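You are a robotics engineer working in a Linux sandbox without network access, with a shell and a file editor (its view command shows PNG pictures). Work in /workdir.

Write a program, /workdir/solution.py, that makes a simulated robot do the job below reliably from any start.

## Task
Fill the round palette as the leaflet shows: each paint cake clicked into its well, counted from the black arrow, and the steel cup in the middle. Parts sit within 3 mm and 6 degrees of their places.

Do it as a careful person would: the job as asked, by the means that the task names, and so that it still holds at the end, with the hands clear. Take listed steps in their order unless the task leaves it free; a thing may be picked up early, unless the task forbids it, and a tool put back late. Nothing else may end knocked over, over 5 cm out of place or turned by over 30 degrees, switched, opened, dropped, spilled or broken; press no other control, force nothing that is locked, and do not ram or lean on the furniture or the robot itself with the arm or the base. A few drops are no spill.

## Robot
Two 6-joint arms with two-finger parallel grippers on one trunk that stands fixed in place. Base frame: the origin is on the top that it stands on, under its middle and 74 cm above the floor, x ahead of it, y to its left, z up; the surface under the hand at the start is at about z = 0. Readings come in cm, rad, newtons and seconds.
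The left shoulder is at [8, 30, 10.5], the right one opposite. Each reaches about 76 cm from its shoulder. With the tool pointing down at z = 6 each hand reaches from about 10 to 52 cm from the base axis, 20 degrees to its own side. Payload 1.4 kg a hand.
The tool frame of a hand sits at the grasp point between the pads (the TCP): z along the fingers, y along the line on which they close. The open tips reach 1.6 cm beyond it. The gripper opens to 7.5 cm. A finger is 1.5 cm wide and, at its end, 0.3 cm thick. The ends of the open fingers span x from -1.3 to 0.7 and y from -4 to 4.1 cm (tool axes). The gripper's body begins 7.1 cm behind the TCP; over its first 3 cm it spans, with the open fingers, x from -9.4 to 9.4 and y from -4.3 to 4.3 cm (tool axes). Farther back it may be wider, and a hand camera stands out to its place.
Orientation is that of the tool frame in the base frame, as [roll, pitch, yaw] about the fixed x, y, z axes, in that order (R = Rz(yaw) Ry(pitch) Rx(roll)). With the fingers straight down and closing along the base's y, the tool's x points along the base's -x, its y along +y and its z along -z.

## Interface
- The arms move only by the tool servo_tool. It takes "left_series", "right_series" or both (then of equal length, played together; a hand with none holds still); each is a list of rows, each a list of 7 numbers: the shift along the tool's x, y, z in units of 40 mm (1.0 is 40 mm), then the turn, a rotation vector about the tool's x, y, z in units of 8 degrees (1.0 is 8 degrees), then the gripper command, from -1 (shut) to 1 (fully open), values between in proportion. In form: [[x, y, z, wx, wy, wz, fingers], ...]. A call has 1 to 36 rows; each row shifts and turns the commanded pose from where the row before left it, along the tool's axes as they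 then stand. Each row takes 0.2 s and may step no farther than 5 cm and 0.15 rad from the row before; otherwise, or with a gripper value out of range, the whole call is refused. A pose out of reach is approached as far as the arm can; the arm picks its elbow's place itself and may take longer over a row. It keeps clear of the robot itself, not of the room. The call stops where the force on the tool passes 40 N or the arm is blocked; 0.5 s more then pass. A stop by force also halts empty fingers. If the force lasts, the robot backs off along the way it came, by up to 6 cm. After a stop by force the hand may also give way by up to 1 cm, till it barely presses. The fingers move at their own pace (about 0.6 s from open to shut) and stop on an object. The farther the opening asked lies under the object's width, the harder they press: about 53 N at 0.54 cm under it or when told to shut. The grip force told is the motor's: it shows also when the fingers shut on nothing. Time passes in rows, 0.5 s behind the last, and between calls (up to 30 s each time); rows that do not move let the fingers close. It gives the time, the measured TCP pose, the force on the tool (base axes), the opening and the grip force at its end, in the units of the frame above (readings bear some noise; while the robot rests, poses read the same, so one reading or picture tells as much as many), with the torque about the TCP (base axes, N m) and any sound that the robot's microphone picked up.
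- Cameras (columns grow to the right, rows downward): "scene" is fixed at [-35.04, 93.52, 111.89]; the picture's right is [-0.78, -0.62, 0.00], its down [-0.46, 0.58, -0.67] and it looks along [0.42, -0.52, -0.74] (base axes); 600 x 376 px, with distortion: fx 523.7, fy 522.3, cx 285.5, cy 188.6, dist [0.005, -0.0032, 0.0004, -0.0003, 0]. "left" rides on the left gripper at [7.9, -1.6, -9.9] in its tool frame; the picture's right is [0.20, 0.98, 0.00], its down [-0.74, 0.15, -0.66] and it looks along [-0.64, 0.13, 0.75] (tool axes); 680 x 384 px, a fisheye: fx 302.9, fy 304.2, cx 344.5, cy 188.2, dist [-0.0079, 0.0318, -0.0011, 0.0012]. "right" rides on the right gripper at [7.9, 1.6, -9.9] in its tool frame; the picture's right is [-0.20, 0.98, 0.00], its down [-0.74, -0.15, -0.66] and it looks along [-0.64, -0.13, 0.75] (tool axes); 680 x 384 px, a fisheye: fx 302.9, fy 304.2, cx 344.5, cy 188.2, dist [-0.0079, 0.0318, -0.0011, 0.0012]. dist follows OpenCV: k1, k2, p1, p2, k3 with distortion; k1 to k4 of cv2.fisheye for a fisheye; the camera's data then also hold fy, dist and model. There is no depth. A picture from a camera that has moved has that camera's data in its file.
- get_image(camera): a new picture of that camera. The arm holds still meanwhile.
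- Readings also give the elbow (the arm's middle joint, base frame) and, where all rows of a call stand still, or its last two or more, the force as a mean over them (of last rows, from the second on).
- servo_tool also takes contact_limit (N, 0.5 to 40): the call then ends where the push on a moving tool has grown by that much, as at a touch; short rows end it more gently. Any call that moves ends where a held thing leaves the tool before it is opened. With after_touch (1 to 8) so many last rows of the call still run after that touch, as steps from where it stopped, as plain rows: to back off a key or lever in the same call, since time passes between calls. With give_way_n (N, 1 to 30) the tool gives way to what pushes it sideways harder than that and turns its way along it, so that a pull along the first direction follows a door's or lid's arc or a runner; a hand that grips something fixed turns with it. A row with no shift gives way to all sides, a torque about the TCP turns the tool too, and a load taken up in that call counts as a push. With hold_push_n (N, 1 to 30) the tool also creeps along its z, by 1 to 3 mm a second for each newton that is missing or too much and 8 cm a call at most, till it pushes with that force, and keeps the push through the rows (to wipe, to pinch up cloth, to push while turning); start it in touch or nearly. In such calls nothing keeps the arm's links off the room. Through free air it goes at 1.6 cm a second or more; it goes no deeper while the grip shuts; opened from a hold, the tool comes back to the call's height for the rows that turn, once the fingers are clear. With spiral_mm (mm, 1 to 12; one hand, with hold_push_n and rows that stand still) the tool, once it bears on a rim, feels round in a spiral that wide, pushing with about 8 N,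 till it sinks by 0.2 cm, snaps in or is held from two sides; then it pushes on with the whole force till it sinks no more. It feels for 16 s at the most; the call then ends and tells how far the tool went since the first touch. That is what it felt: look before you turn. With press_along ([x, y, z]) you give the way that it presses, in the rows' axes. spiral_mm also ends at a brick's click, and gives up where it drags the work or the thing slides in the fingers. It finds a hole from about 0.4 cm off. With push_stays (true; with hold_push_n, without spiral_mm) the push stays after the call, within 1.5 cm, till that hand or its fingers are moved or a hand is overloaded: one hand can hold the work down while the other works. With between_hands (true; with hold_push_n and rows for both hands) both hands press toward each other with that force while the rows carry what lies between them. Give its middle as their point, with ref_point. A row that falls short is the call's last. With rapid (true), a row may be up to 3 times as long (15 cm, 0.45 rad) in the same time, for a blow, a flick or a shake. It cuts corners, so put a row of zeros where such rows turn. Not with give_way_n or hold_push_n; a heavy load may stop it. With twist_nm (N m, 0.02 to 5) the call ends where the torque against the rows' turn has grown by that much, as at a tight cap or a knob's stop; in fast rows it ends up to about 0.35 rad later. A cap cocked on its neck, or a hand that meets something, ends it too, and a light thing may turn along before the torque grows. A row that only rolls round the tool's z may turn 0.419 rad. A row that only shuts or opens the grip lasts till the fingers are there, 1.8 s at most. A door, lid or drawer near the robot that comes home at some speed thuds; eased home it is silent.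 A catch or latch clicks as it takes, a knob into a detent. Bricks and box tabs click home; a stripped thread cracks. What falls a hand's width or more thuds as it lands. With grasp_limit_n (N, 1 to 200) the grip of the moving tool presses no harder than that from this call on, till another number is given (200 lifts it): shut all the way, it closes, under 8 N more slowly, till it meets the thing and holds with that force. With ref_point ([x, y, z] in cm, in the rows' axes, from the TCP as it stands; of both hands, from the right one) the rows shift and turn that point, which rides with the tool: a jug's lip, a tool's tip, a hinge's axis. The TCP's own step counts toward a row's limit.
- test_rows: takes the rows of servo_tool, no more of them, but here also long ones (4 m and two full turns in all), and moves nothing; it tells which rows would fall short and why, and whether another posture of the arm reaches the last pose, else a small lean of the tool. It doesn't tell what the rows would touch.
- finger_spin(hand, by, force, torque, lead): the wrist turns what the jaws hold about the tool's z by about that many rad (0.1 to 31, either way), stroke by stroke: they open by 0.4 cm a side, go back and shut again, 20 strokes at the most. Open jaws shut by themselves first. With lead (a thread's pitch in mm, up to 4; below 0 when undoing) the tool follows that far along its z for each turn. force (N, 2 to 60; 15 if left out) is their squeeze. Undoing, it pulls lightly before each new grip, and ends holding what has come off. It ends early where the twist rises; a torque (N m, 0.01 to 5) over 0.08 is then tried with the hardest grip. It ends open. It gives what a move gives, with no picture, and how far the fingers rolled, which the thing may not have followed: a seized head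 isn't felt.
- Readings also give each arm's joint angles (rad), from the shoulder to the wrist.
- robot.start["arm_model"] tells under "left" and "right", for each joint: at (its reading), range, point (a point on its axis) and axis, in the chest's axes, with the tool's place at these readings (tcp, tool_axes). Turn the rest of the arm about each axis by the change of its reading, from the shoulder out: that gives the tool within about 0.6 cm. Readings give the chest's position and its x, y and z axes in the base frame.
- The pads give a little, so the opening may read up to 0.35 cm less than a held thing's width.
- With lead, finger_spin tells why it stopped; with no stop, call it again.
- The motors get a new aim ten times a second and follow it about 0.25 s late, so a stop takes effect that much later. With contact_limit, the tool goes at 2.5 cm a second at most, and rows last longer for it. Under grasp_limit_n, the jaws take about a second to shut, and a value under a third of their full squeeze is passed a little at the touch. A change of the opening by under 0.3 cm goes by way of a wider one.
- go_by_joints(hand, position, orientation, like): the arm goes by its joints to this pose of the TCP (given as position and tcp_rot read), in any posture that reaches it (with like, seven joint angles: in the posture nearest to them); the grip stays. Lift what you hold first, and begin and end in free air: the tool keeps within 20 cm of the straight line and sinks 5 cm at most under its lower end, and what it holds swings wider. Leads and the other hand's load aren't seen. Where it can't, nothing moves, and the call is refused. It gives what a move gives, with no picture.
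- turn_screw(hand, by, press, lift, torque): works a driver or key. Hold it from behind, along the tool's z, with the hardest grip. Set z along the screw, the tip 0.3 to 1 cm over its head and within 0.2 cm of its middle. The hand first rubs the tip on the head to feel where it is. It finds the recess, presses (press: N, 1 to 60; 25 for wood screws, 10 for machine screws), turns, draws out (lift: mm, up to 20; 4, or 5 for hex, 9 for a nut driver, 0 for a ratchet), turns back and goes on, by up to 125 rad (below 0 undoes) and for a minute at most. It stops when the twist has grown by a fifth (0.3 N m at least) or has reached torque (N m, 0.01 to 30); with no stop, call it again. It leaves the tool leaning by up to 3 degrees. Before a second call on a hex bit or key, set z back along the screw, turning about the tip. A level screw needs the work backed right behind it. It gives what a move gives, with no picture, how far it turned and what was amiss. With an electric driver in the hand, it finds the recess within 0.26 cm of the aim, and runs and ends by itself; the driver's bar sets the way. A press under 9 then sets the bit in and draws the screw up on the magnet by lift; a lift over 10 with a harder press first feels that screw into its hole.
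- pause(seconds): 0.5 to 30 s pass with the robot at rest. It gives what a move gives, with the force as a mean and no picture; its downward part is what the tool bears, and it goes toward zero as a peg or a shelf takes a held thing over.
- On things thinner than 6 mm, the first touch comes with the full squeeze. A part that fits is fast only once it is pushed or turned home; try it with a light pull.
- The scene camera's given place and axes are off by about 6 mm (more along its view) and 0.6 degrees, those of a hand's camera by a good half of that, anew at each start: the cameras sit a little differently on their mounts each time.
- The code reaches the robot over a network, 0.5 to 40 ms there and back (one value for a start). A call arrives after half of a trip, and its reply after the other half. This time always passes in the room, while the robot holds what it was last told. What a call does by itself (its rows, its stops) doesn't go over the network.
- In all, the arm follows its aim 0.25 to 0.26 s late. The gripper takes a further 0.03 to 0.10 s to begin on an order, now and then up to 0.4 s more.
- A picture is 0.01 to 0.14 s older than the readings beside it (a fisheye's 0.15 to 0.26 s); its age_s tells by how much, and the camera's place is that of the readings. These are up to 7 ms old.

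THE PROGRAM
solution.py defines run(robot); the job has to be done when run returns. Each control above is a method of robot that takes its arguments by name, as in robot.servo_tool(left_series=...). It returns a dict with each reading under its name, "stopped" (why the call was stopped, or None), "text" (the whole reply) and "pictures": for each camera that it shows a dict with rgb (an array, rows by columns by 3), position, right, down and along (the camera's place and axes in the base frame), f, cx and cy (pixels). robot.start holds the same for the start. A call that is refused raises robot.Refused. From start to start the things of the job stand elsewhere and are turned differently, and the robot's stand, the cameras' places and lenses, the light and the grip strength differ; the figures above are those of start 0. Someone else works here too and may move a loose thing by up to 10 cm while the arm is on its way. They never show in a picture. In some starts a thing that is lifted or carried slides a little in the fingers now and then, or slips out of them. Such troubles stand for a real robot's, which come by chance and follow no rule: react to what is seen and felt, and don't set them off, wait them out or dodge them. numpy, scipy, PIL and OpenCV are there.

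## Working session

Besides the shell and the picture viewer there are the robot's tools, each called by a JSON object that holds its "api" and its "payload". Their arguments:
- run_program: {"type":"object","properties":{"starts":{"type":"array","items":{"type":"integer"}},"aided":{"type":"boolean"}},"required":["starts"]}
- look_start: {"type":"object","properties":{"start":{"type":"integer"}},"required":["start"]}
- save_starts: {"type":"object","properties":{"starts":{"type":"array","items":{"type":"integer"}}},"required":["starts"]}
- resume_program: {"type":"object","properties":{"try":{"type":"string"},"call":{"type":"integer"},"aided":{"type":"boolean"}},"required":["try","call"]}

Start 0 reads:
t: 0.0
left_position: [39.85, 29.72, 13.12]
left_tcp_rot: [-3.136, 0.002, -3.138]
left_ft_force: [-1.5, 0.3, -0.9]
left_ft_torque: [-0.01, 0.0, -0.02]
left_grip_width: 7.5
left_finger_force: 0.1
left_joint angles: [0.005, 0.433, 0.0, 1.271, 1.435, 1.566, 0.007]
left_elbow: [19.09, 30.08, 34.72]
right_position: [39.96, -29.72, 13.08]
right_tcp_rot: [3.135, 0.009, 3.134]
right_ft_force: [-1.1, 0.6, 0.4]
right_ft_torque: [0.01, -0.05, 0.01]
right_grip_width: 7.51
right_finger_force: 0.0
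right_joint angles: [0.003, 0.433, 0.0, 1.271, 1.429, 1.564, 0.012]
right_elbow: [19.06, -29.47, 34.61]
chest position: [-0.02, -0.0, 10.51]
chest axes: [[1.0, 0.0, 0.0], [0.0, 1.0, 0.0], [0.0, 0.0, 1.0]]
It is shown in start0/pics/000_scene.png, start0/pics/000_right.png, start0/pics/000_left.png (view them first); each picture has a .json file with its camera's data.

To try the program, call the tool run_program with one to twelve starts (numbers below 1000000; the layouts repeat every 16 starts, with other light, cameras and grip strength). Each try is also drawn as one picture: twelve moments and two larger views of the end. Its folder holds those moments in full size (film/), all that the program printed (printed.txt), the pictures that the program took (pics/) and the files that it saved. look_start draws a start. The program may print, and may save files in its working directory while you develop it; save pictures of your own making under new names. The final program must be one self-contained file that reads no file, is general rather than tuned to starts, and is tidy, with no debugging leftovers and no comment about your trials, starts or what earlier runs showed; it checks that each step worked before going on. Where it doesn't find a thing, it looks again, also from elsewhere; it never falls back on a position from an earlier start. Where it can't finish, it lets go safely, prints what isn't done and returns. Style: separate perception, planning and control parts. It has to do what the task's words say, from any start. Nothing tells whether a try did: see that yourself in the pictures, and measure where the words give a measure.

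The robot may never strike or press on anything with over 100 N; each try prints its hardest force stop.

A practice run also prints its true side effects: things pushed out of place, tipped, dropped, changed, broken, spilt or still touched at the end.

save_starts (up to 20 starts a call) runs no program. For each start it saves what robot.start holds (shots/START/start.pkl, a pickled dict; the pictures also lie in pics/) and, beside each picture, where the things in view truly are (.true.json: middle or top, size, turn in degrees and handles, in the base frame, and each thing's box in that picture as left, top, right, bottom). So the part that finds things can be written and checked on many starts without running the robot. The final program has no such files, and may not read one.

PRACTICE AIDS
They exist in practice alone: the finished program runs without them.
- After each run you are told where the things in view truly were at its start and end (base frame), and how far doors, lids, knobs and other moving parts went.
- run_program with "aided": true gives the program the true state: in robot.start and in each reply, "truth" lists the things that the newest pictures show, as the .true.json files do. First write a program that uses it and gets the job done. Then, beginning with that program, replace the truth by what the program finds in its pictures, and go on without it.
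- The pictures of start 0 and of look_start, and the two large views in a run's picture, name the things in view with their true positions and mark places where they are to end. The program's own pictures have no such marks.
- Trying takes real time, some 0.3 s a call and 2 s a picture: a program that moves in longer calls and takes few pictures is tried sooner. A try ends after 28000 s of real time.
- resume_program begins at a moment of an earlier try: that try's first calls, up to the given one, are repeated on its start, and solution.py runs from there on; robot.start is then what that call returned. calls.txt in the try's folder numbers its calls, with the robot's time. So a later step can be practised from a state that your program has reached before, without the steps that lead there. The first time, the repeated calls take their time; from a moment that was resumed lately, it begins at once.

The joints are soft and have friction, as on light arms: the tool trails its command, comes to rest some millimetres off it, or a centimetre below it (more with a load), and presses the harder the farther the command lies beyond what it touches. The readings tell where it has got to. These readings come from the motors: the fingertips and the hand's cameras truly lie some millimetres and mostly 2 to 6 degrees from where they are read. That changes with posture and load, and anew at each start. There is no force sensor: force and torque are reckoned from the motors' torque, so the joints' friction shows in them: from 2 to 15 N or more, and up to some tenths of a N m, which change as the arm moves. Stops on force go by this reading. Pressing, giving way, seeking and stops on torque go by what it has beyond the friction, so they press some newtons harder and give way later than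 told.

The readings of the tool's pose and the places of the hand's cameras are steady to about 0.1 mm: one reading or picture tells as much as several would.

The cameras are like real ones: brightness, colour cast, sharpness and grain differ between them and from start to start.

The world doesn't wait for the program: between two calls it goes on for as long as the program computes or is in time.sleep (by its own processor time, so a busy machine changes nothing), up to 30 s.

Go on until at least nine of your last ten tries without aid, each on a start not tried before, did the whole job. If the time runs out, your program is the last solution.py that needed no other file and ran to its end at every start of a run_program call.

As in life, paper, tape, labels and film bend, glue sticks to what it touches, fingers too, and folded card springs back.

```bash
cd /workdir; ls -laR . | head -50; cat start0/pics/*.json; nproc; free -g; python3 -c "import cv2, numpy, scipy; print(cv2.__version__, numpy.__version__, scipy.__version__)"
```

```text
.:
total 16
drwxr-xr-x  4 agent agent 4096 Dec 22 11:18 .
drwxr-xr-x 22 root  root  4096 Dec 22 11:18 ..
drwxr-xr-x  2 agent agent 4096 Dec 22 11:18 pics
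drwxr-xr-x  3 agent agent 4096 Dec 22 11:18 start0

./pics:
total 8
drwxr-xr-x 2 agent agent 4096 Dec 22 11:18 .
drwxr-xr-x 4 agent agent 4096 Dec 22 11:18 ..

./start0:
total 12
drwxr-xr-x 3 agent agent 4096 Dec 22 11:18 .
drwxr-xr-x 4 agent agent 4096 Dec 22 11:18 ..
drwxr-xr-x 2 agent agent 4096 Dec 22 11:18 pics

./start0/pics:
total 1016
drwxr-xr-x 2 agent agent   4096 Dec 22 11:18 .
drwxr-xr-x 3 agent agent   4096 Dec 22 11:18 ..
-rw-r--r-- 1 agent agent    271 Jan  1  1970 000_left.json
-rw-r--r-- 1 agent agent 361710 Jan  1  1970 000_left.png
-rw-r--r-- 1 agent agent    272 Jan  1  1970 000_right.json
-rw-r--r-- 1 agent agent 326793 Jan  1  1970 000_right.png
-rw-r--r-- 1 agent agent    276 Jan  1  1970 000_scene.json
-rw-r--r-- 1 agent agent 325637 Jan  1  1970 000_scene.png
{"position": [31.88, 28.17, 23.0], "right": [-0.2061, 0.9785, -0.0059], "down": [0.7358, 0.1589, 0.6583], "along": [0.645, 0.1314, -0.7528], "f": 302.9, "cx": 344.5, "cy": 188.2, "fy": 304.2, "dist": [-0.0079, 0.0318, -0.0011, 0.0012], "model": "fisheye", "age_s": 0.201}{"position": [31.86, -28.08, 22.99], "right": [0.2101, 0.9776, 0.0085], "down": [0.7312, -0.163, 0.6624], "along": [0.649, -0.1329, -0.7492], "f": 302.9, "cx": 344.5, "cy": 188.2, "fy": 304.2, "dist": [-0.0079, 0.0318, -0.0011, 0.0012], "model": "fisheye", "age_s": 0.251}{"position": [-35.04, 93.52, 111.89], "right": [-0.7824, -0.6228, 0.0], "down": [-0.4622, 0.5806, -0.6703], "along": [0.4174, -0.5244, -0.7421], "f": 523.7, "cx": 285.5, "cy": 188.6, "fy": 522.3, "dist": [0.005, -0.0032, 0.0004, -0.0003, 0], "model": "radial", "age_s": 0.047}2
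               total        used        free      shared  buff/cache   available
Mem:               3           0           3           0           0           3
Swap:              0           0           0
4.12.0 2.3.5 1.16.1
```

View /workdir/start0/pics/000_scene.png

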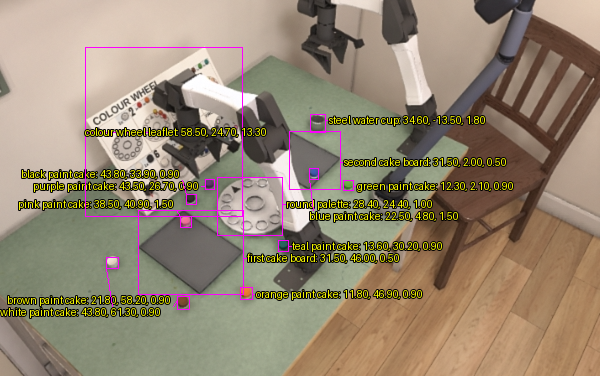

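View /workdir/start0/pics/000_right.png

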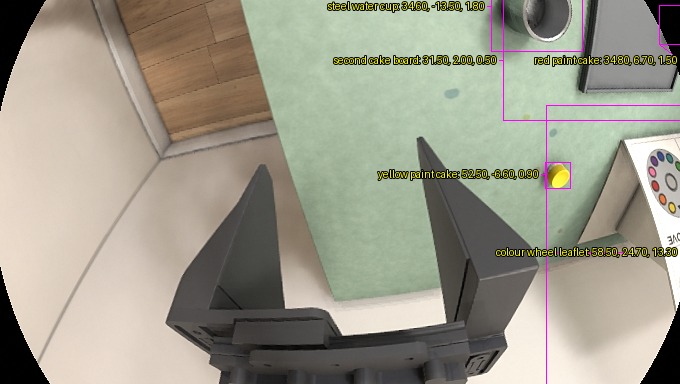

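View /workdir/start0/pics/000_left.png

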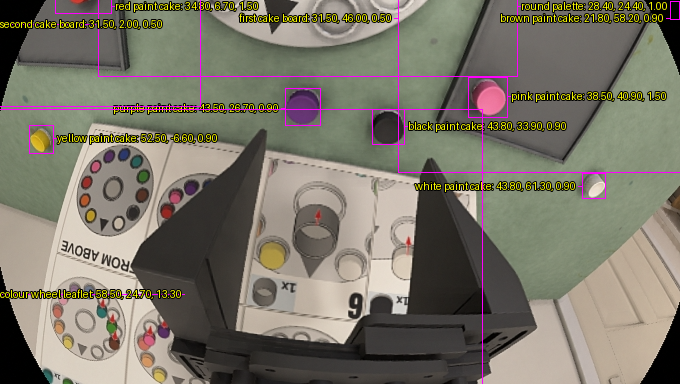

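{"api": "save_starts", "payload": {"starts": [0,1,2,3,4,5,6,7,8,9,10,11,12,13,14,15,16,17,18,19]}}

```text
shots/0: start.pkl, pics/000_scene.true.json, pics/000_right.true.json, pics/000_left.true.json
shots/1: start.pkl, pics/000_scene.true.json, pics/000_right.true.json, pics/000_left.true.json
shots/2: start.pkl, pics/000_scene.true.json, pics/000_right.true.json, pics/000_left.true.json
shots/3: start.pkl, pics/000_scene.true.json, pics/000_right.true.json, pics/000_left.true.json
shots/4: start.pkl, pics/000_scene.true.json, pics/000_right.true.json, pics/000_left.true.json
shots/5: start.pkl, pics/000_scene.true.json, pics/000_right.true.json, pics/000_left.true.json
shots/6: start.pkl, pics/000_scene.true.json, pics/000_right.true.json, pics/000_left.true.json
shots/7: start.pkl, pics/000_scene.true.json, pics/000_right.true.json, pics/000_left.true.json
shots/8: start.pkl, pics/000_scene.true.json, pics/000_right.true.json, pics/000_left.true.json
shots/9: start.pkl, pics/000_scene.true.json, pics/000_right.true.json, pics/000_left.true.json
shots/10: start.pkl, pics/000_scene.true.json, pics/000_right.true.json, pics/000_left.true.json
shots/11: start.pkl, pics/000_scene.true.json, pics/000_right.true.json, pics/000_left.true.json
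shots/12: start.pkl, pics/000_scene.true.json, pics/000_right.true.json, pics/000_left.true.json
shots/13: start.pkl, pics/000_scene.true.json, pics/000_right.true.json, pics/000_left.true.json
shots/14: start.pkl, pics/000_scene.true.json, pics/000_right.true.json, pics/000_left.true.json
shots/15: start.pkl, pics/000_scene.true.json, pics/000_right.true.json, pics/000_left.true.json
shots/16: start.pkl, pics/000_scene.true.json, pics/000_right.true.json, pics/000_left.true.json
shots/17: start.pkl, pics/000_scene.true.json, pics/000_right.true.json, pics/000_left.true.json
shots/18: start.pkl, pics/000_scene.true.json, pics/000_right.true.json, pics/000_left.true.json
shots/19: start.pkl, pics/000_scene.true.json, pics/000_right.true.json, pics/000_left.true.json
```

{"api": "look_start", "payload": {"start": 1}}

```text
t: 0.0
left_position: [40.01, 29.76, 11.66]
left_tcp_rot: [-3.138, 0.009, -3.138]
left_ft_force: [-1.3, -1.5, -0.4]
left_ft_torque: [-0.05, 0.02, -0.03]
left_grip_width: 7.49
left_finger_force: 0.0
left_joint angles: [0.005, 0.429, 0.0, 1.332, 1.372, 1.567, 0.009]
left_elbow: [18.89, 30.14, 34.58]
right_position: [39.73, -29.72, 13.23]
right_tcp_rot: [3.135, -0.002, 3.138]
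right_ft_force: [-0.6, 0.5, 0.5]
right_ft_torque: [0.01, -0.02, 0.03]
right_grip_width: 7.51
right_finger_force: 0.2
right_joint angles: [0.003, 0.435, 0.0, 1.267, 1.443, 1.564, 0.007]
right_elbow: [18.91, -29.88, 34.52]
chest position: [0.01, -0.0, 10.5]
chest axes: [[1.0, 0.0, 0.0], [0.0, 1.0, 0.0], [0.0, 0.0, 1.0]]
pictures: runs/002_start1/pics/000_scene.png, runs/002_start1/pics/000_right.png, runs/002_start1/pics/000_left.png
```

```bash
cd /workdir; ls shots/0 shots/0/pics; cat shots/0/pics/000_scene.true.json; echo; cat shots/0/pics/000_left.true.json; python3 -c "
import pickle
d=pickle.load(open('shots/0/start.pkl','rb'))
for k,v in d.items():
    if k=='pictures':
        for c,p in v.items():
            print(c,{a:(b.shape if hasattr(b,'shape') else b) for a,b in p.items()})
    else: print(k,repr(v))
"
```

```text
shots/0:
pics
start.pkl

shots/0/pics:
000_left.json
000_left.png
000_left.true.json
000_right.json
000_right.png
000_right.true.json
000_scene.json
000_scene.png
000_scene.true.json
{"time_s": 0.0, "things": [{"name": "round palette", "centre": [28.4, 24.4, 1.0], "size": [20.6, 20.6, 2.0], "yaw": -95.0, "tilt": 0, "foot_top_z": [0.0, 2.0], "box": [217, 177, 282, 235]}, {"name": "steel water cup", "centre": [34.6, -13.5, 1.8], "size": [4.6, 4.6, 3.6], "yaw": -100.0, "tilt": 0, "foot_top_z": [0.0, 3.6], "box": [310, 114, 325, 132]}, {"name": "yellow paint cake", "centre": [52.5, -6.6, 0.9], "size": [2.6, 2.6, 1.7], "yaw": 93.0, "tilt": 0, "foot_top_z": [0.0, 1.7]}, {"name": "orange paint cake", "centre": [11.8, 46.9, 0.9], "size": [2.6, 2.6, 1.7], "yaw": -144.0, "tilt": 0, "foot_top_z": [0.0, 1.7], "box": [240, 287, 252, 299]}, {"name": "red paint cake", "centre": [34.8, 6.7, 1.5], "size": [2.6, 2.6, 1.7], "yaw": 151.0, "tilt": 0, "foot_top_z": [0.6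, 2.3]}, {"name": "pink paint cake", "centre": [38.5, 40.9, 1.5], "size": [2.6, 2.6, 1.7], "yaw": -145.0, "tilt": 0, "foot_top_z": [0.6, 2.3], "box": [180, 216, 191, 227]}, {"name": "purple paint cake", "centre": [43.5, 26.7, 0.9], "size": [2.6, 2.6, 1.7], "yaw": 114.0, "tilt": 0, "foot_top_z": [0.0, 1.7], "box": [205, 179, 214, 189]}, {"name": "blue paint cake", "centre": [22.5, 4.8, 1.5], "size": [2.6, 2.6, 1.7], "yaw": -11.0, "tilt": 0, "foot_top_z": [0.6, 2.3], "box": [309, 168, 318, 179]}, {"name": "teal paint cake", "centre": [13.6, 30.2, 0.9], "size": [2.6, 2.6, 1.7], "yaw": 113.0, "tilt": 0, "foot_top_z": [0.0, 1.7], "box": [278, 240, 288, 251]}, {"name": "green paint cake", "centre": [12.3, 2.1, 0.9], "size": [2.6, 2.6, 1.7], "yaw": 110.0, "tilt": 0, "foot_top_z": [0.0, 1.7], "box": [343, 180, 353, 190]}, {"name": "brown paint cake", "centre": [21.8, 58.2, 0.9], "size": [2.6, 2.6, 1.7], "yaw": 144.0, "tilt": 0, "foot_top_z": [0.0, 1.7], "box": [177, 296, 189, 309]}, {"name": "black paint cake", "centre": [43.8, 33.9, 0.9], "size": [2.6, 2.6, 1.7], "yaw": 19.0, "tilt": 0, "foot_top_z": [0.0, 1.7], "box": [186, 194, 196, 204]}, {"name": "white paint cake", "centre": [43.8, 61.3, 0.9], "size": [2.6, 2.6, 1.7], "yaw": 179.0, "tilt": 0, "foot_top_z": [0.0, 1.7], "box": [106, 257, 118, 268]}, {"name": "colour wheel leaflet", "centre": [58.5, 24.7, 13.3], "size": [42.0, 19.3, 26.5], "yaw": -90.0, "tilt": 0, "foot_top_z": [0.0, 26.5], "box": [85, 47, 242, 216]}, {"name": "first cake board", "centre": [31.5, 46.0, 0.5], "size": [16.0, 22.0, 1.0], "yaw": -90.0, "tilt": 0, "foot_top_z": [0.0, 1.0], "box": [138, 210, 243, 294]}, {"name": "second cake board", "centre": [31.5, 2.0, 0.5], "size": [16.0, 22.0, 1.0], "yaw": -90.0, "tilt": 0, "foot_top_z": [0.0, 1.0], "box": [289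, 131, 340, 189]}]}
{"time_s": 0.0, "things": [{"name": "round palette", "centre": [28.4, 24.4, 1.0], "size": [20.6, 20.6, 2.0], "yaw": -95.0, "tilt": 0, "foot_top_z": [0.0, 2.0], "box": [98, -162, 517, 76]}, {"name": "steel water cup", "centre": [34.6, -13.5, 1.8], "size": [4.6, 4.6, 3.6], "yaw": -100.0, "tilt": 0, "foot_top_z": [0.0, 3.6]}, {"name": "yellow paint cake", "centre": [52.5, -6.6, 0.9], "size": [2.6, 2.6, 1.7], "yaw": 93.0, "tilt": 0, "foot_top_z": [0.0, 1.7], "box": [29, 125, 53, 153]}, {"name": "orange paint cake", "centre": [11.8, 46.9, 0.9], "size": [2.6, 2.6, 1.7], "yaw": -144.0, "tilt": 0, "foot_top_z": [0.0, 1.7]}, {"name": "red paint cake", "centre": [34.8, 6.7, 1.5], "size": [2.6, 2.6, 1.7], "yaw": 151.0, "tilt": 0, "foot_top_z": [0.6, 2.3], "box": [55, -43, 111, 13]}, {"name": "pink paint cake", "centre": [38.5, 40.9, 1.5], "size": [2.6, 2.6, 1.7], "yaw": -145.0, "tilt": 0, "foot_top_z": [0.6, 2.3], "box": [468, 77, 507, 117]}, {"name": "purple paint cake", "centre": [43.5, 26.7, 0.9], "size": [2.6, 2.6, 1.7], "yaw": 114.0, "tilt": 0, "foot_top_z": [0.0, 1.7], "box": [285, 88, 320, 125]}, {"name": "blue paint cake", "centre": [22.5, 4.8, 1.5], "size": [2.6, 2.6, 1.7], "yaw": -11.0, "tilt": 0, "foot_top_z": [0.6, 2.3]}, {"name": "teal paint cake", "centre": [13.6, 30.2, 0.9], "size": [2.6, 2.6, 1.7], "yaw": 113.0, "tilt": 0, "foot_top_z": [0.0, 1.7]}, {"name": "green paint cake", "centre": [12.3, 2.1, 0.9], "size": [2.6, 2.6, 1.7], "yaw": 110.0, "tilt": 0, "foot_top_z": [0.0, 1.7]}, {"name": "brown paint cake", "centre": [21.8, 58.2, 0.9], "size": [2.6, 2.6, 1.7], "yaw": 144.0, "tilt": 0, "foot_top_z": [0.0, 1.7], "box": [670, 1, 679, 19]}, {"name": "black paint cake", "centre": [43.8, 33.9, 0.9], "size": [2.6, 2.6, 1.7], "yaw": 19.0, "tilt": 0, "foot_top_z":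 [0.0, 1.7], "box": [372, 109, 404, 144]}, {"name": "white paint cake", "centre": [43.8, 61.3, 0.9], "size": [2.6, 2.6, 1.7], "yaw": 179.0, "tilt": 0, "foot_top_z": [0.0, 1.7], "box": [582, 173, 605, 198]}, {"name": "colour wheel leaflet", "centre": [58.5, 24.7, 13.3], "size": [42.0, 19.3, 26.5], "yaw": -90.0, "tilt": 0, "foot_top_z": [0.0, 26.5], "box": [-6, 109, 482, 477]}, {"name": "first cake board", "centre": [31.5, 46.0, 0.5], "size": [16.0, 22.0, 1.0], "yaw": -90.0, "tilt": 0, "foot_top_z": [0.0, 1.0], "box": [398, -166, 703, 172]}, {"name": "second cake board", "centre": [31.5, 2.0, 0.5], "size": [16.0, 22.0, 1.0], "yaw": -90.0, "tilt": 0, "foot_top_z": [0.0, 1.0], "box": [-9, -154, 200, 106]}]}stopped None
text 't: 0.0\nleft_position: [39.85, 29.72, 13.12]\nleft_tcp_rot: [-3.136, 0.002, -3.138]\nleft_ft_force: [-1.5, 0.3, -0.9]\nleft_ft_torque: [-0.01, 0.0, -0.02]\nleft_grip_width: 7.5\nleft_finger_force: 0.1\nleft_joint angles: [0.005, 0.433, 0.0, 1.271, 1.435, 1.566, 0.007]\nleft_elbow: [19.09, 30.08, 34.72]\nright_position: [39.96, -29.72, 13.08]\nright_tcp_rot: [3.135, 0.009, 3.134]\nright_ft_force: [-1.1, 0.6, 0.4]\nright_ft_torque: [0.01, -0.05, 0.01]\nright_grip_width: 7.51\nright_finger_force: 0.0\nright_joint angles: [0.003, 0.433, 0.0, 1.271, 1.429, 1.564, 0.012]\nright_elbow: [19.06, -29.47, 34.61]\nchest position: [-0.02, -0.0, 10.51]\nchest axes: [[1.0, 0.0, 0.0], [0.0, 1.0, 0.0], [0.0, 0.0, 1.0]]'
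t 0.0
left_position [39.85, 29.72, 13.12]
left_tcp_rot [-3.136, 0.002, -3.138]
left_ft_force [-1.5, 0.3, -0.9]
left_ft_torque [-0.01, 0.0, -0.02]
left_grip_width 7.5
left_finger_force 0.1
left_joint angles [0.005, 0.433, 0.0, 1.271, 1.435, 1.566, 0.007]
left_elbow [19.09, 30.08, 34.72]
right_position [39.96, -29.72, 13.08]
right_tcp_rot [3.135, 0.009, 3.134]
right_ft_force [-1.1, 0.6, 0.4]
right_ft_torque [0.01, -0.05, 0.01]
right_grip_width 7.51
right_finger_force 0.0
right_joint angles [0.003, 0.433, 0.0, 1.271, 1.429, 1.564, 0.012]
right_elbow [19.06, -29.47, 34.61]
chest position [-0.02, -0.0, 10.51]
chest axes [[1.0, 0.0, 0.0], [0.0, 1.0, 0.0], [0.0, 0.0, 1.0]]
scene {'position': (3,), 'right': (3,), 'down': (3,), 'along': (3,), 'f': 523.7, 'cx': 285.5, 'cy': 188.6, 'fy': 522.3, 'dist': (5,), 'model': 'radial', 'age_s': 0.047, 'rgb': (376, 600, 3)}
right {'position': (3,), 'right': (3,), 'down': (3,), 'along': (3,), 'f': 302.9, 'cx': 344.5, 'cy': 188.2, 'fy': 304.2, 'dist': (4,), 'model': 'fisheye', 'age_s': 0.251, 'rgb': (384, 680, 3)}
left {'position': (3,), 'right': (3,), 'down': (3,), 'along': (3,), 'f': 302.9, 'cx': 344.5, 'cy': 188.2, 'fy': 304.2, 'dist': (4,), 'model': 'fisheye', 'age_s': 0.201, 'rgb': (384, 680, 3)}
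arm_model {'left': {'at': [0.00454, 0.43354, 0.0, 1.27043, 1.43518, 1.56486, 0.00768], 'range': [[-2.58309, 3.01942], [-1.53589, 2.05949], [0.0, 0.0], [0.03491, 3.05433], [-1.53589, 1.53589], [0.03491, 3.10669], [-2.05949, 2.05949]], 'point': [[6.0, 30.0, -4.09], [8.0, 29.99, 0.0], [8.0, 29.99, 0.0], [19.09, 29.94, 23.96], [44.17, 29.83, 26.65], [48.14, 29.81, 19.26], [44.2, 29.81, 15.72]], 'axis': [[0.0, 0.0, -1.0], [0.0045, 1.0, 0.0], [0.0, 0.0, 0.0], [0.0045, 1.0, 0.0], [0.0045, 1.0, 0.0], [1.0, -0.0045, 0.0024], [-0.0024, 0.0059, 1.0]], 'slides': [False, False, False, False, False, False, False], 'tcp': [39.83, 29.72, 2.61], 'tool_axes': [[-1.0, -0.0033, -0.0024], [-0.0033, 1.0, -0.0059], [0.0024, -0.0059, -1.0]]}, 'right': {'at': [0.00419, 0.43371, 0.0, 1.2706, 1.4289, 1.56451, 0.01134], 'range': [[-2.58309, 3.01942], [-1.53589, 2.05949], [0.0, 0.0], [0.03491, 3.05433], [-1.53589, 1.53589], [0.03491, 3.10669], [-2.05949, 2.05949]], 'point': [[6.0, -30.0, -4.09], [8.0, -29.99, 0.0], [8.0, -29.99, 0.0], [19.09, -29.94, 23.96], [44.17, -29.84, 26.65], [48.18, -29.82, 19.28], [44.26, -29.82, 15.72]], 'axis': [[0.0, 0.0, 1.0], [-0.0042, 1.0, 0.0], [0.0, 0.0, 0.0], [-0.0042, 1.0, 0.0], [-0.0042, 1.0, 0.0], [-1.0, -0.0042, -0.0084], [0.0084, 0.0063, -0.9999]], 'slides': [False, False, False, False, False, False, False], 'tcp': [39.97, -29.7, 2.58], 'tool_axes': [[-0.9999, 0.0072, -0.0083], [0.0071, 1.0, 0.0064], [0.0084, 0.0063, -0.9999]]}}
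```

View /workdir/runs/002_start1/pics/000_scene.png

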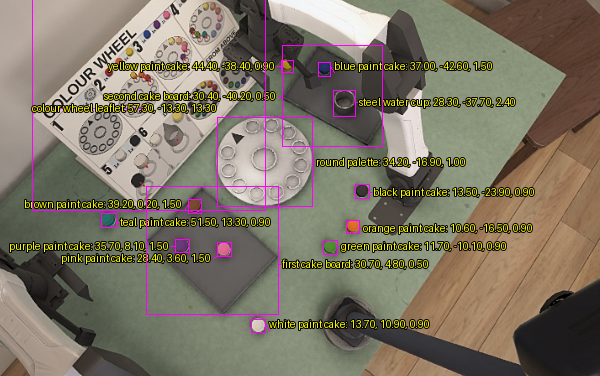

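```bash
cd /workdir; mkdir -p dev out; cat > dev/montage.py <<'E'
import pickle, numpy as np, cv2, json
for g in range(5):
    rows=[]
    for r in range(2):
        row=[]
        for c in range(2):
            s=g*4+r*2+c
            d=pickle.load(open(f'shots/{s}/start.pkl','rb'))
            im=cv2.resize(d['pictures']['scene']['rgb'][:,:,::-1],(900,564),interpolation=cv2.INTER_CUBIC)
            cv2.putText(im,str(s),(10,30),0,1,(0,0,255),2)
            row.append(im)
        rows.append(np.hstack(row))
    cv2.imwrite(f'out/scenes{g}.png',np.vstack(rows))
for s in range(20):
    d=pickle.load(open(f'shots/{s}/start.pkl','rb'))
    p=d['pictures']['scene']
    print('==',s,p['position'],p['along'],p['f'],p['rgb'].shape,p.get('model'),d['left_position'],d['right_position'])
    p=d['pictures']['left'];print('   ',p['position'],p['along'],p['f'],p['rgb'].shape,p.get('model'),p.get('dist'))
    t=json.load(open(f'shots/{s}/pics/000_scene.true.json'))
    print('   ',' | '.join(f"{x['name'].replace(' paint cake','')} {x['centre']}"+(f" {x['yaw']} {x['size']}" if 'paint' not in x['name'] else '')+('' if 'box' in x else ' HID')+(' TILT' if x['tilt'] else '') for x in t['things']))
E
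python3 dev/montage.py
```

```text
== 0 [-35.04  93.52 111.89] [ 0.4174 -0.5244 -0.7421] 523.7 (376, 600, 3) radial [39.85, 29.72, 13.12] [39.96, -29.72, 13.08]
    [31.88 28.17 23.  ] [ 0.645   0.1314 -0.7528] 302.9 (384, 680, 3) fisheye [-0.0079  0.0318 -0.0011  0.0012]
    round palette [28.4, 24.4, 1.0] -95.0 [20.6, 20.6, 2.0] | steel water cup [34.6, -13.5, 1.8] -100.0 [4.6, 4.6, 3.6] | yellow [52.5, -6.6, 0.9] HID | orange [11.8, 46.9, 0.9] | red [34.8, 6.7, 1.5] HID | pink [38.5, 40.9, 1.5] | purple [43.5, 26.7, 0.9] | blue [22.5, 4.8, 1.5] | teal [13.6, 30.2, 0.9] | green [12.3, 2.1, 0.9] | brown [21.8, 58.2, 0.9] | black [43.8, 33.9, 0.9] | white [43.8, 61.3, 0.9] | colour wheel leaflet [58.5, 24.7, 13.3] -90.0 [42.0, 19.3, 26.5] | first cake board [31.5, 46.0, 0.5] -90.0 [16.0, 22.0, 1.0] | second cake board [31.5, 2.0, 0.5] -90.0 [16.0, 22.0, 1.0]
== 1 [  5.56  12.1  105.38] [ 0.192  -0.2498 -0.9491] 523.7 (376, 600, 3) radial [40.01, 29.76, 11.66] [39.73, -29.72, 13.23]
    [31.95 28.09 21.52] [ 0.6484  0.1332 -0.7495] 302.9 (384, 680, 3) fisheye [-0.0079  0.0318 -0.0011  0.0012]
    round palette [34.2, -16.9, 1.0] -93.0 [20.6, 20.6, 2.0] | steel water cup [28.3, -37.7, 2.4] 18.0 [4.6, 4.6, 3.6] | yellow [44.4, -38.4, 0.9] | orange [10.6, -16.5, 0.9] | pink [28.4, 3.6, 1.5] | purple [35.7, 8.1, 1.5] | blue [37.0, -42.6, 1.5] | teal [51.5, 13.3, 0.9] | green [11.7, -10.1, 0.9] | brown [39.2, 0.2, 1.5] | black [13.5, -23.9, 0.9] | white [13.7, 10.9, 0.9] | second cake board [30.4, -40.2, 0.5] -84.0 [16.0, 22.0, 1.0] | colour wheel leaflet [57.3, -13.3, 13.3] -90.0 [42.0, 19.3, 26.5] | first cake board [30.7, 4.8, 0.5] -95.0 [16.0, 22.0, 1.0]
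== 2 [ -1.61 -11.86 102.38] [ 0.3651  0.0288 -0.9305] 523.7 (376, 600, 3) radial [39.84, 29.72, 13.19] [39.86, -29.83, 13.08]
    [31.91 28.02 23.06] [ 0.6453  0.131  -0.7526] 302.9 (384, 680, 3) fisheye [-0.0079  0.0318 -0.0011  0.0012]
    round palette [31.2, -6.6, 1.0] -88.0 [20.6, 20.6, 2.0] | steel water cup [38.4, -23.3, 2.4] 134.0 [4.6, 4.6, 3.6] | yellow [47.4, -34.2, 0.9] | orange [33.2, 17.1, 1.5] | red [21.7, -44.4, 0.9] | pink [12.3, 6.0, 0.9] | purple [49.6, 27.2, 0.9] | blue [46.0, -1.8, 0.9] | teal [39.4, 10.8, 1.5] | green [35.2, -42.5, 0.9] | brown [13.6, 11.8, 0.9] | black [15.5, -14.7, 0.9] | white [22.1, 18.6, 1.5] | second cake board [31.5, -28.0, 0.5] -90.0 [16.0, 22.0, 1.0] | first cake board [30.7, 16.0, 0.5] -92.0 [16.0, 22.0, 1.0] | colour wheel leaflet [59.7, -4.7, 13.3] -87.0 [42.0, 19.3, 26.5]
== 3 [  0.81  -9.41 102.32] [ 0.2314  0.1139 -0.9662] 425.6 (376, 600, 3) radial [39.83, 29.75, 12.91] [39.94, -29.74, 13.11]
    [31.92 28.05 22.81] [ 0.6445  0.1331 -0.753 ] 302.9 (384, 680, 3) fisheye [-0.0079  0.0318 -0.0011  0.0012]
    round palette [35.4, -2.1, 1.0] -87.0 [20.6, 20.6, 2.0] | steel water cup [37.4, -20.5, 2.4] -119.0 [4.6, 4.6, 3.6] | yellow [22.3, -29.1, 1.5] | orange [42.5, 34.4, 0.9] | red [27.1, -27.9, 1.5] | pink [34.5, 37.6, 0.9] | purple [37.3, 32.1, 0.9] | blue [5.9, -13.4, 0.9] | teal [20.9, -0.3, 0.9] | green [14.5, -0.9, 0.9] | brown [14.2, 24.8, 0.9] | black [36.7, -28.5, 1.5] | white [25.6, 16.2, 1.5] | second cake board [31.5, -23.0, 0.5] -90.0 [16.0, 22.0, 1.0] | first cake board [31.5, 21.0, 0.5] -90.0 [16.0, 22.0, 1.0] | colour wheel leaflet [58.9, 2.7, 13.3] -89.0 [42.0, 19.3, 26.5]
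== 4 [  6.44  12.34 109.16] [ 0.1209 -0.116  -0.9859] 377.3 (376, 600, 3) radial [40.0, 29.74, 11.83] [39.67, -29.75, 13.09]
    [32.04 28.16 21.66] [ 0.6508  0.132  -0.7478] 302.9 (384, 680, 3) fisheye [-0.0079  0.0318 -0.0011  0.0012]
    round palette [30.9, -8.0, 1.0] -90.0 [20.6, 20.6, 2.0] | steel water cup [39.7, -30.1, 2.4] 77.0 [4.6, 4.6, 3.6] | yellow [35.1, -39.9, 0.9] | orange [4.6, 11.7, 0.9] | red [15.3, -23.0, 0.9] | pink [33.6, 11.3, 1.5] | purple [15.1, 22.5, 0.9] | blue [45.5, -12.7, 0.9] | teal [41.0, 30.6, 0.9] | green [17.0, -16.2, 0.9] | brown [46.6, 12.2, 0.9] | black [24.3, -43.8, 0.9] HID | white [38.5, 13.5, 1.5] | second cake board [31.5, -28.0, 0.5] -90.0 [16.0, 22.0, 1.0] | first cake board [31.5, 16.0, 0.5] -90.0 [16.0, 22.0, 1.0] | colour wheel leaflet [60.1, -4.5, 13.3] -89.0 [42.0, 19.3, 26.5]
== 5 [-31.04 -63.71  70.2 ] [ 0.5233  0.6082 -0.5969] 512.1 (376, 600, 3) radial [39.81, 29.72, 13.15] [39.97, -29.73, 13.08]
    [31.94 28.14 23.05] [ 0.6447  0.1325 -0.7529] 302.9 (384, 680, 3) fisheye [-0.0079  0.0318 -0.0011  0.0012]
    round palette [31.8, -4.8, 1.0] -90.0 [20.6, 20.6, 2.0] | steel water cup [37.1, -42.1, 1.8] 129.0 [4.6, 4.6, 3.6] | yellow [24.2, -23.9, 1.5] | orange [8.5, 14.1, 0.9] | red [34.9, -33.1, 1.5] | pink [39.6, 11.9, 1.5] | purple [28.7, 10.9, 1.5] | blue [2.9, -18.1, 0.9] | teal [34.9, 21.1, 1.5] | green [45.7, -17.6, 0.9] | brown [51.2, 16.8, 0.9] | black [33.9, -24.6, 1.5] | white [45.8, 25.0, 0.9] | second cake board [30.4, -26.6, 0.5] -94.0 [16.0, 22.0, 1.0] | first cake board [31.5, 16.0, 0.5] -90.0 [16.0, 22.0, 1.0] | colour wheel leaflet [59.8, -8.3, 13.3] -87.0 [42.0, 19.3, 26.5]
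== 6 [ 0.92 39.83 85.68] [ 0.3337 -0.4946 -0.8025] 508.4 (376, 600, 3) radial [39.89, 29.73, 12.44] [39.86, -29.73, 13.11]
    [31.99 28.19 22.29] [ 0.6471  0.1323 -0.7509] 302.9 (384, 680, 3) fisheye [-0.0079  0.0318 -0.0011  0.0012]
    round palette [31.5, -11.0, 1.0] -90.0 [20.6, 20.6, 2.0] | steel water cup [37.1, -32.9, 2.4] -32.0 [4.6, 4.6, 3.6] | yellow [15.9, -4.9, 0.9] | orange [45.3, 6.2, 0.9] | red [14.0, -38.2, 0.9] | pink [55.9, 16.5, 0.9] | purple [25.6, 13.2, 1.5] | blue [36.4, -47.7, 0.9] | teal [48.0, 14.2, 0.9] | green [45.7, -9.4, 0.9] | brown [29.4, 8.3, 1.5] | black [44.3, -39.7, 0.9] | white [12.4, 7.4, 0.9] | second cake board [31.5, -33.0, 0.5] -90.0 [16.0, 22.0, 1.0] | first cake board [31.5, 11.0, 0.5] -90.0 [16.0, 22.0, 1.0] | colour wheel leaflet [59.3, -15.4, 13.3] -90.0 [42.0, 19.3, 26.5]
== 7 [  2.25 -85.71  79.1 ] [ 0.2415  0.6785 -0.6938] 427.7 (376, 600, 3) radial [40.01, 29.74, 10.85] [39.73, -29.73, 13.21]
    [32.01 28.07 20.67] [ 0.6487  0.1321 -0.7495] 302.9 (384, 680, 3) fisheye [-0.0079  0.0318 -0.0011  0.0012]
    round palette [31.5, -16.0, 1.0] -90.0 [20.6, 20.6, 2.0] | steel water cup [46.8, -51.6, 1.8] 147.0 [4.6, 4.6, 3.6] | yellow [39.3, -41.9, 1.5] | orange [34.0, 18.9, 0.9] HID | red [15.0, -32.3, 0.9] | pink [49.6, 10.4, 0.9] | purple [17.9, 11.0, 0.9] | blue [45.0, -27.2, 0.9] | teal [45.1, -0.7, 0.9] | green [36.3, -33.8, 1.5] | black [29.8, -53.5, 0.9] | white [20.0, 18.4, 0.9] | second cake board [31.5, -38.0, 0.5] -90.0 [16.0, 22.0, 1.0] | colour wheel leaflet [58.9, -15.9, 13.3] -92.0 [42.0, 19.3, 26.5] | first cake board [31.5, 6.0, 0.5] -90.0 [16.0, 22.0, 1.0]
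== 8 [ -46.28 -103.69  125.06] [ 0.377   0.6357 -0.6736] 523.7 (376, 600, 3) radial [39.78, 29.77, 13.2] [39.79, -29.76, 13.11]
    [31.83 28.18 23.07] [ 0.6433  0.1327 -0.754 ] 302.9 (384, 680, 3) fisheye [-0.0079  0.0318 -0.0011  0.0012]
    round palette [28.8, 3.1, 1.0] 175.0 [20.6, 20.6, 2.0] | steel water cup [37.4, -14.2, 2.4] 12.0 [4.6, 4.6, 3.6] | yellow [44.4, -3.2, 0.9] HID | orange [27.5, 28.8, 1.5] | red [16.7, -12.3, 0.9] | pink [44.6, 11.8, 0.9] | purple [6.1, 12.2, 0.9] | blue [19.1, -31.0, 0.9] | teal [33.6, 42.7, 0.9] | green [39.2, -23.6, 1.5] | brown [34.0, 22.4, 1.5] | black [28.7, -31.4, 0.9] | white [16.0, 23.6, 0.9] | first cake board [31.5, 26.0, 0.5] -90.0 [16.0, 22.0, 1.0] | second cake board [31.5, -18.0, 0.5] -90.0 [16.0, 22.0, 1.0] | colour wheel leaflet [59.6, 6.9, 13.3] -89.0 [42.0, 19.3, 26.5]
== 9 [ -6.14 -60.85 117.64] [ 0.2615  0.5153 -0.8161] 523.7 (376, 600, 3) radial [39.85, 29.7, 13.23] [39.8, -29.73, 13.12]
    [31.92 28.15 23.09] [ 0.645   0.1328 -0.7526] 302.9 (384, 680, 3) fisheye [-0.0079  0.0318 -0.0011  0.0012]
    round palette [31.3, 8.0, 1.0] -94.0 [20.6, 20.6, 2.0] | steel water cup [10.2, -5.2, 1.8] 46.0 [4.6, 4.6, 3.6] | yellow [17.0, 12.4, 0.9] | orange [45.4, 8.0, 0.9] | red [46.4, -17.6, 0.9] HID | pink [18.1, 27.8, 0.9] | purple [30.7, 28.2, 1.5] | blue [40.0, -23.3, 1.5] | teal [17.2, -1.0, 0.9] | green [27.7, -20.6, 1.5] HID | brown [55.7, 36.5, 0.9] HID | black [16.4, -7.8, 0.9] | white [26.7, 32.8, 1.5] | first cake board [31.5, 31.0, 0.5] -90.0 [16.0, 22.0, 1.0] | second cake board [32.9, -16.2, 0.5] -101.0 [16.0, 22.0, 1.0] | colour wheel leaflet [59.0, 11.5, 13.3] -88.0 [42.0, 19.3, 26.5]
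== 10 [-23.02 -61.48 113.18] [ 0.3591  0.5027 -0.7864] 523.7 (376, 600, 3) radial [39.86, 29.74, 13.17] [39.91, -29.78, 13.08]
    [31.97 28.14 23.08] [ 0.6456  0.1322 -0.7522] 302.9 (384, 680, 3) fisheye [-0.0079  0.0318 -0.0011  0.0012]
    round palette [31.5, 4.0, 1.0] -90.0 [20.6, 20.6, 2.0] | steel water cup [29.8, -13.9, 2.4] -63.0 [4.6, 4.6, 3.6] | yellow [44.8, 0.6, 0.9] | orange [14.4, 8.3, 0.9] | red [13.5, 1.2, 0.9] | pink [24.4, 23.4, 1.5] | purple [45.3, 6.7, 0.9] | blue [38.6, -30.5, 0.9] | teal [15.8, 29.6, 0.9] | green [46.0, -6.4, 0.9] HID | brown [38.8, 25.4, 1.5] | black [12.8, -17.9, 0.9] | white [44.4, 21.9, 0.9] | first cake board [31.5, 26.0, 0.5] -90.0 [16.0, 22.0, 1.0] | second cake board [30.4, -17.5, 0.5] -86.0 [16.0, 22.0, 1.0] | colour wheel leaflet [60.1, 5.7, 13.3] -90.0 [42.0, 19.3, 26.5]
== 11 [-45.79 -95.19 133.38] [ 0.3833  0.5512 -0.7411] 523.7 (376, 600, 3) radial [39.82, 29.7, 13.17] [39.88, -29.79, 13.09]
    [31.97 28.11 23.05] [ 0.644   0.1297 -0.754 ] 302.9 (384, 680, 3) fisheye [-0.0079  0.0318 -0.0011  0.0012]
    round palette [30.4, -0.7, 1.0] -87.0 [20.6, 20.6, 2.0] | steel water cup [22.8, -38.4, 1.8] -161.0 [4.6, 4.6, 3.6] | yellow [-0.6, -11.5, 0.9] | orange [29.2, 17.6, 1.5] | red [14.6, -35.8, 0.9] | pink [45.4, 30.3, 0.9] | purple [25.7, 33.5, 0.9] | blue [14.9, -1.7, 0.9] | teal [17.3, 37.3, 0.9] | green [29.9, -23.4, 1.5] | brown [23.9, 19.9, 1.5] | black [41.9, -18.2, 0.9] | white [18.3, 23.0, 1.5] | second cake board [26.5, -23.0, 0.5] -90.0 [16.0, 22.0, 1.0] | first cake board [25.0, 20.7, 0.5] -90.0 [16.0, 22.0, 1.0] | colour wheel leaflet [55.4, 2.5, 13.3] -90.0 [42.0, 19.3, 26.5]
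== 12 [-50.96  58.82  98.58] [ 0.594  -0.4603 -0.6598] 523.7 (376, 600, 3) radial [39.7, 29.77, 13.25] [39.93, -29.79, 13.06]
    [31.77 28.11 23.16] [ 0.64    0.1337 -0.7567] 302.9 (384, 680, 3) fisheye [-0.0079  0.0318 -0.0011  0.0012]Traceback (most recent call last):
  File "/workdir/dev/montage.py", line 20, in <module>
    print('   ',' | '.join(f"{x['name'].replace(' paint cake','')} {x['centre']}"+(f" {x['yaw']} {x['size']}" if 'paint' not in x['name'] else '')+('' if 'box' in x else ' HID')+(' TILT' if x['tilt'] else '') for x in t['things']))
                ~~~~~~~~~~^^^^^^^^^^^^^^^^^^^^^^^^^^^^^^^^^^^^^^^^^^^^^^^^^^^^^^^^^^^^^^^^^^^^^^^^^^^^^^^^^^^^^^^^^^^^^^^^^^^^^^^^^^^^^^^^^^^^^^^^^^^^^^^^^^^^^^^^^^^^^^^^^^^^^^^^^^^^^^^^^^^^^^^^^^^^^^^^^^^^^^^^^^^^^^^^^^^^^^^^^^^^
  File "/workdir/dev/montage.py", line 20, in <genexpr>
    print('   ',' | '.join(f"{x['name'].replace(' paint cake','')} {x['centre']}"+(f" {x['yaw']} {x['size']}" if 'paint' not in x['name'] else '')+('' if 'box' in x else ' HID')+(' TILT' if x['tilt'] else '') for x in t['things']))
                                                                                       ~^^^^^^^
KeyError: 'yaw'
```

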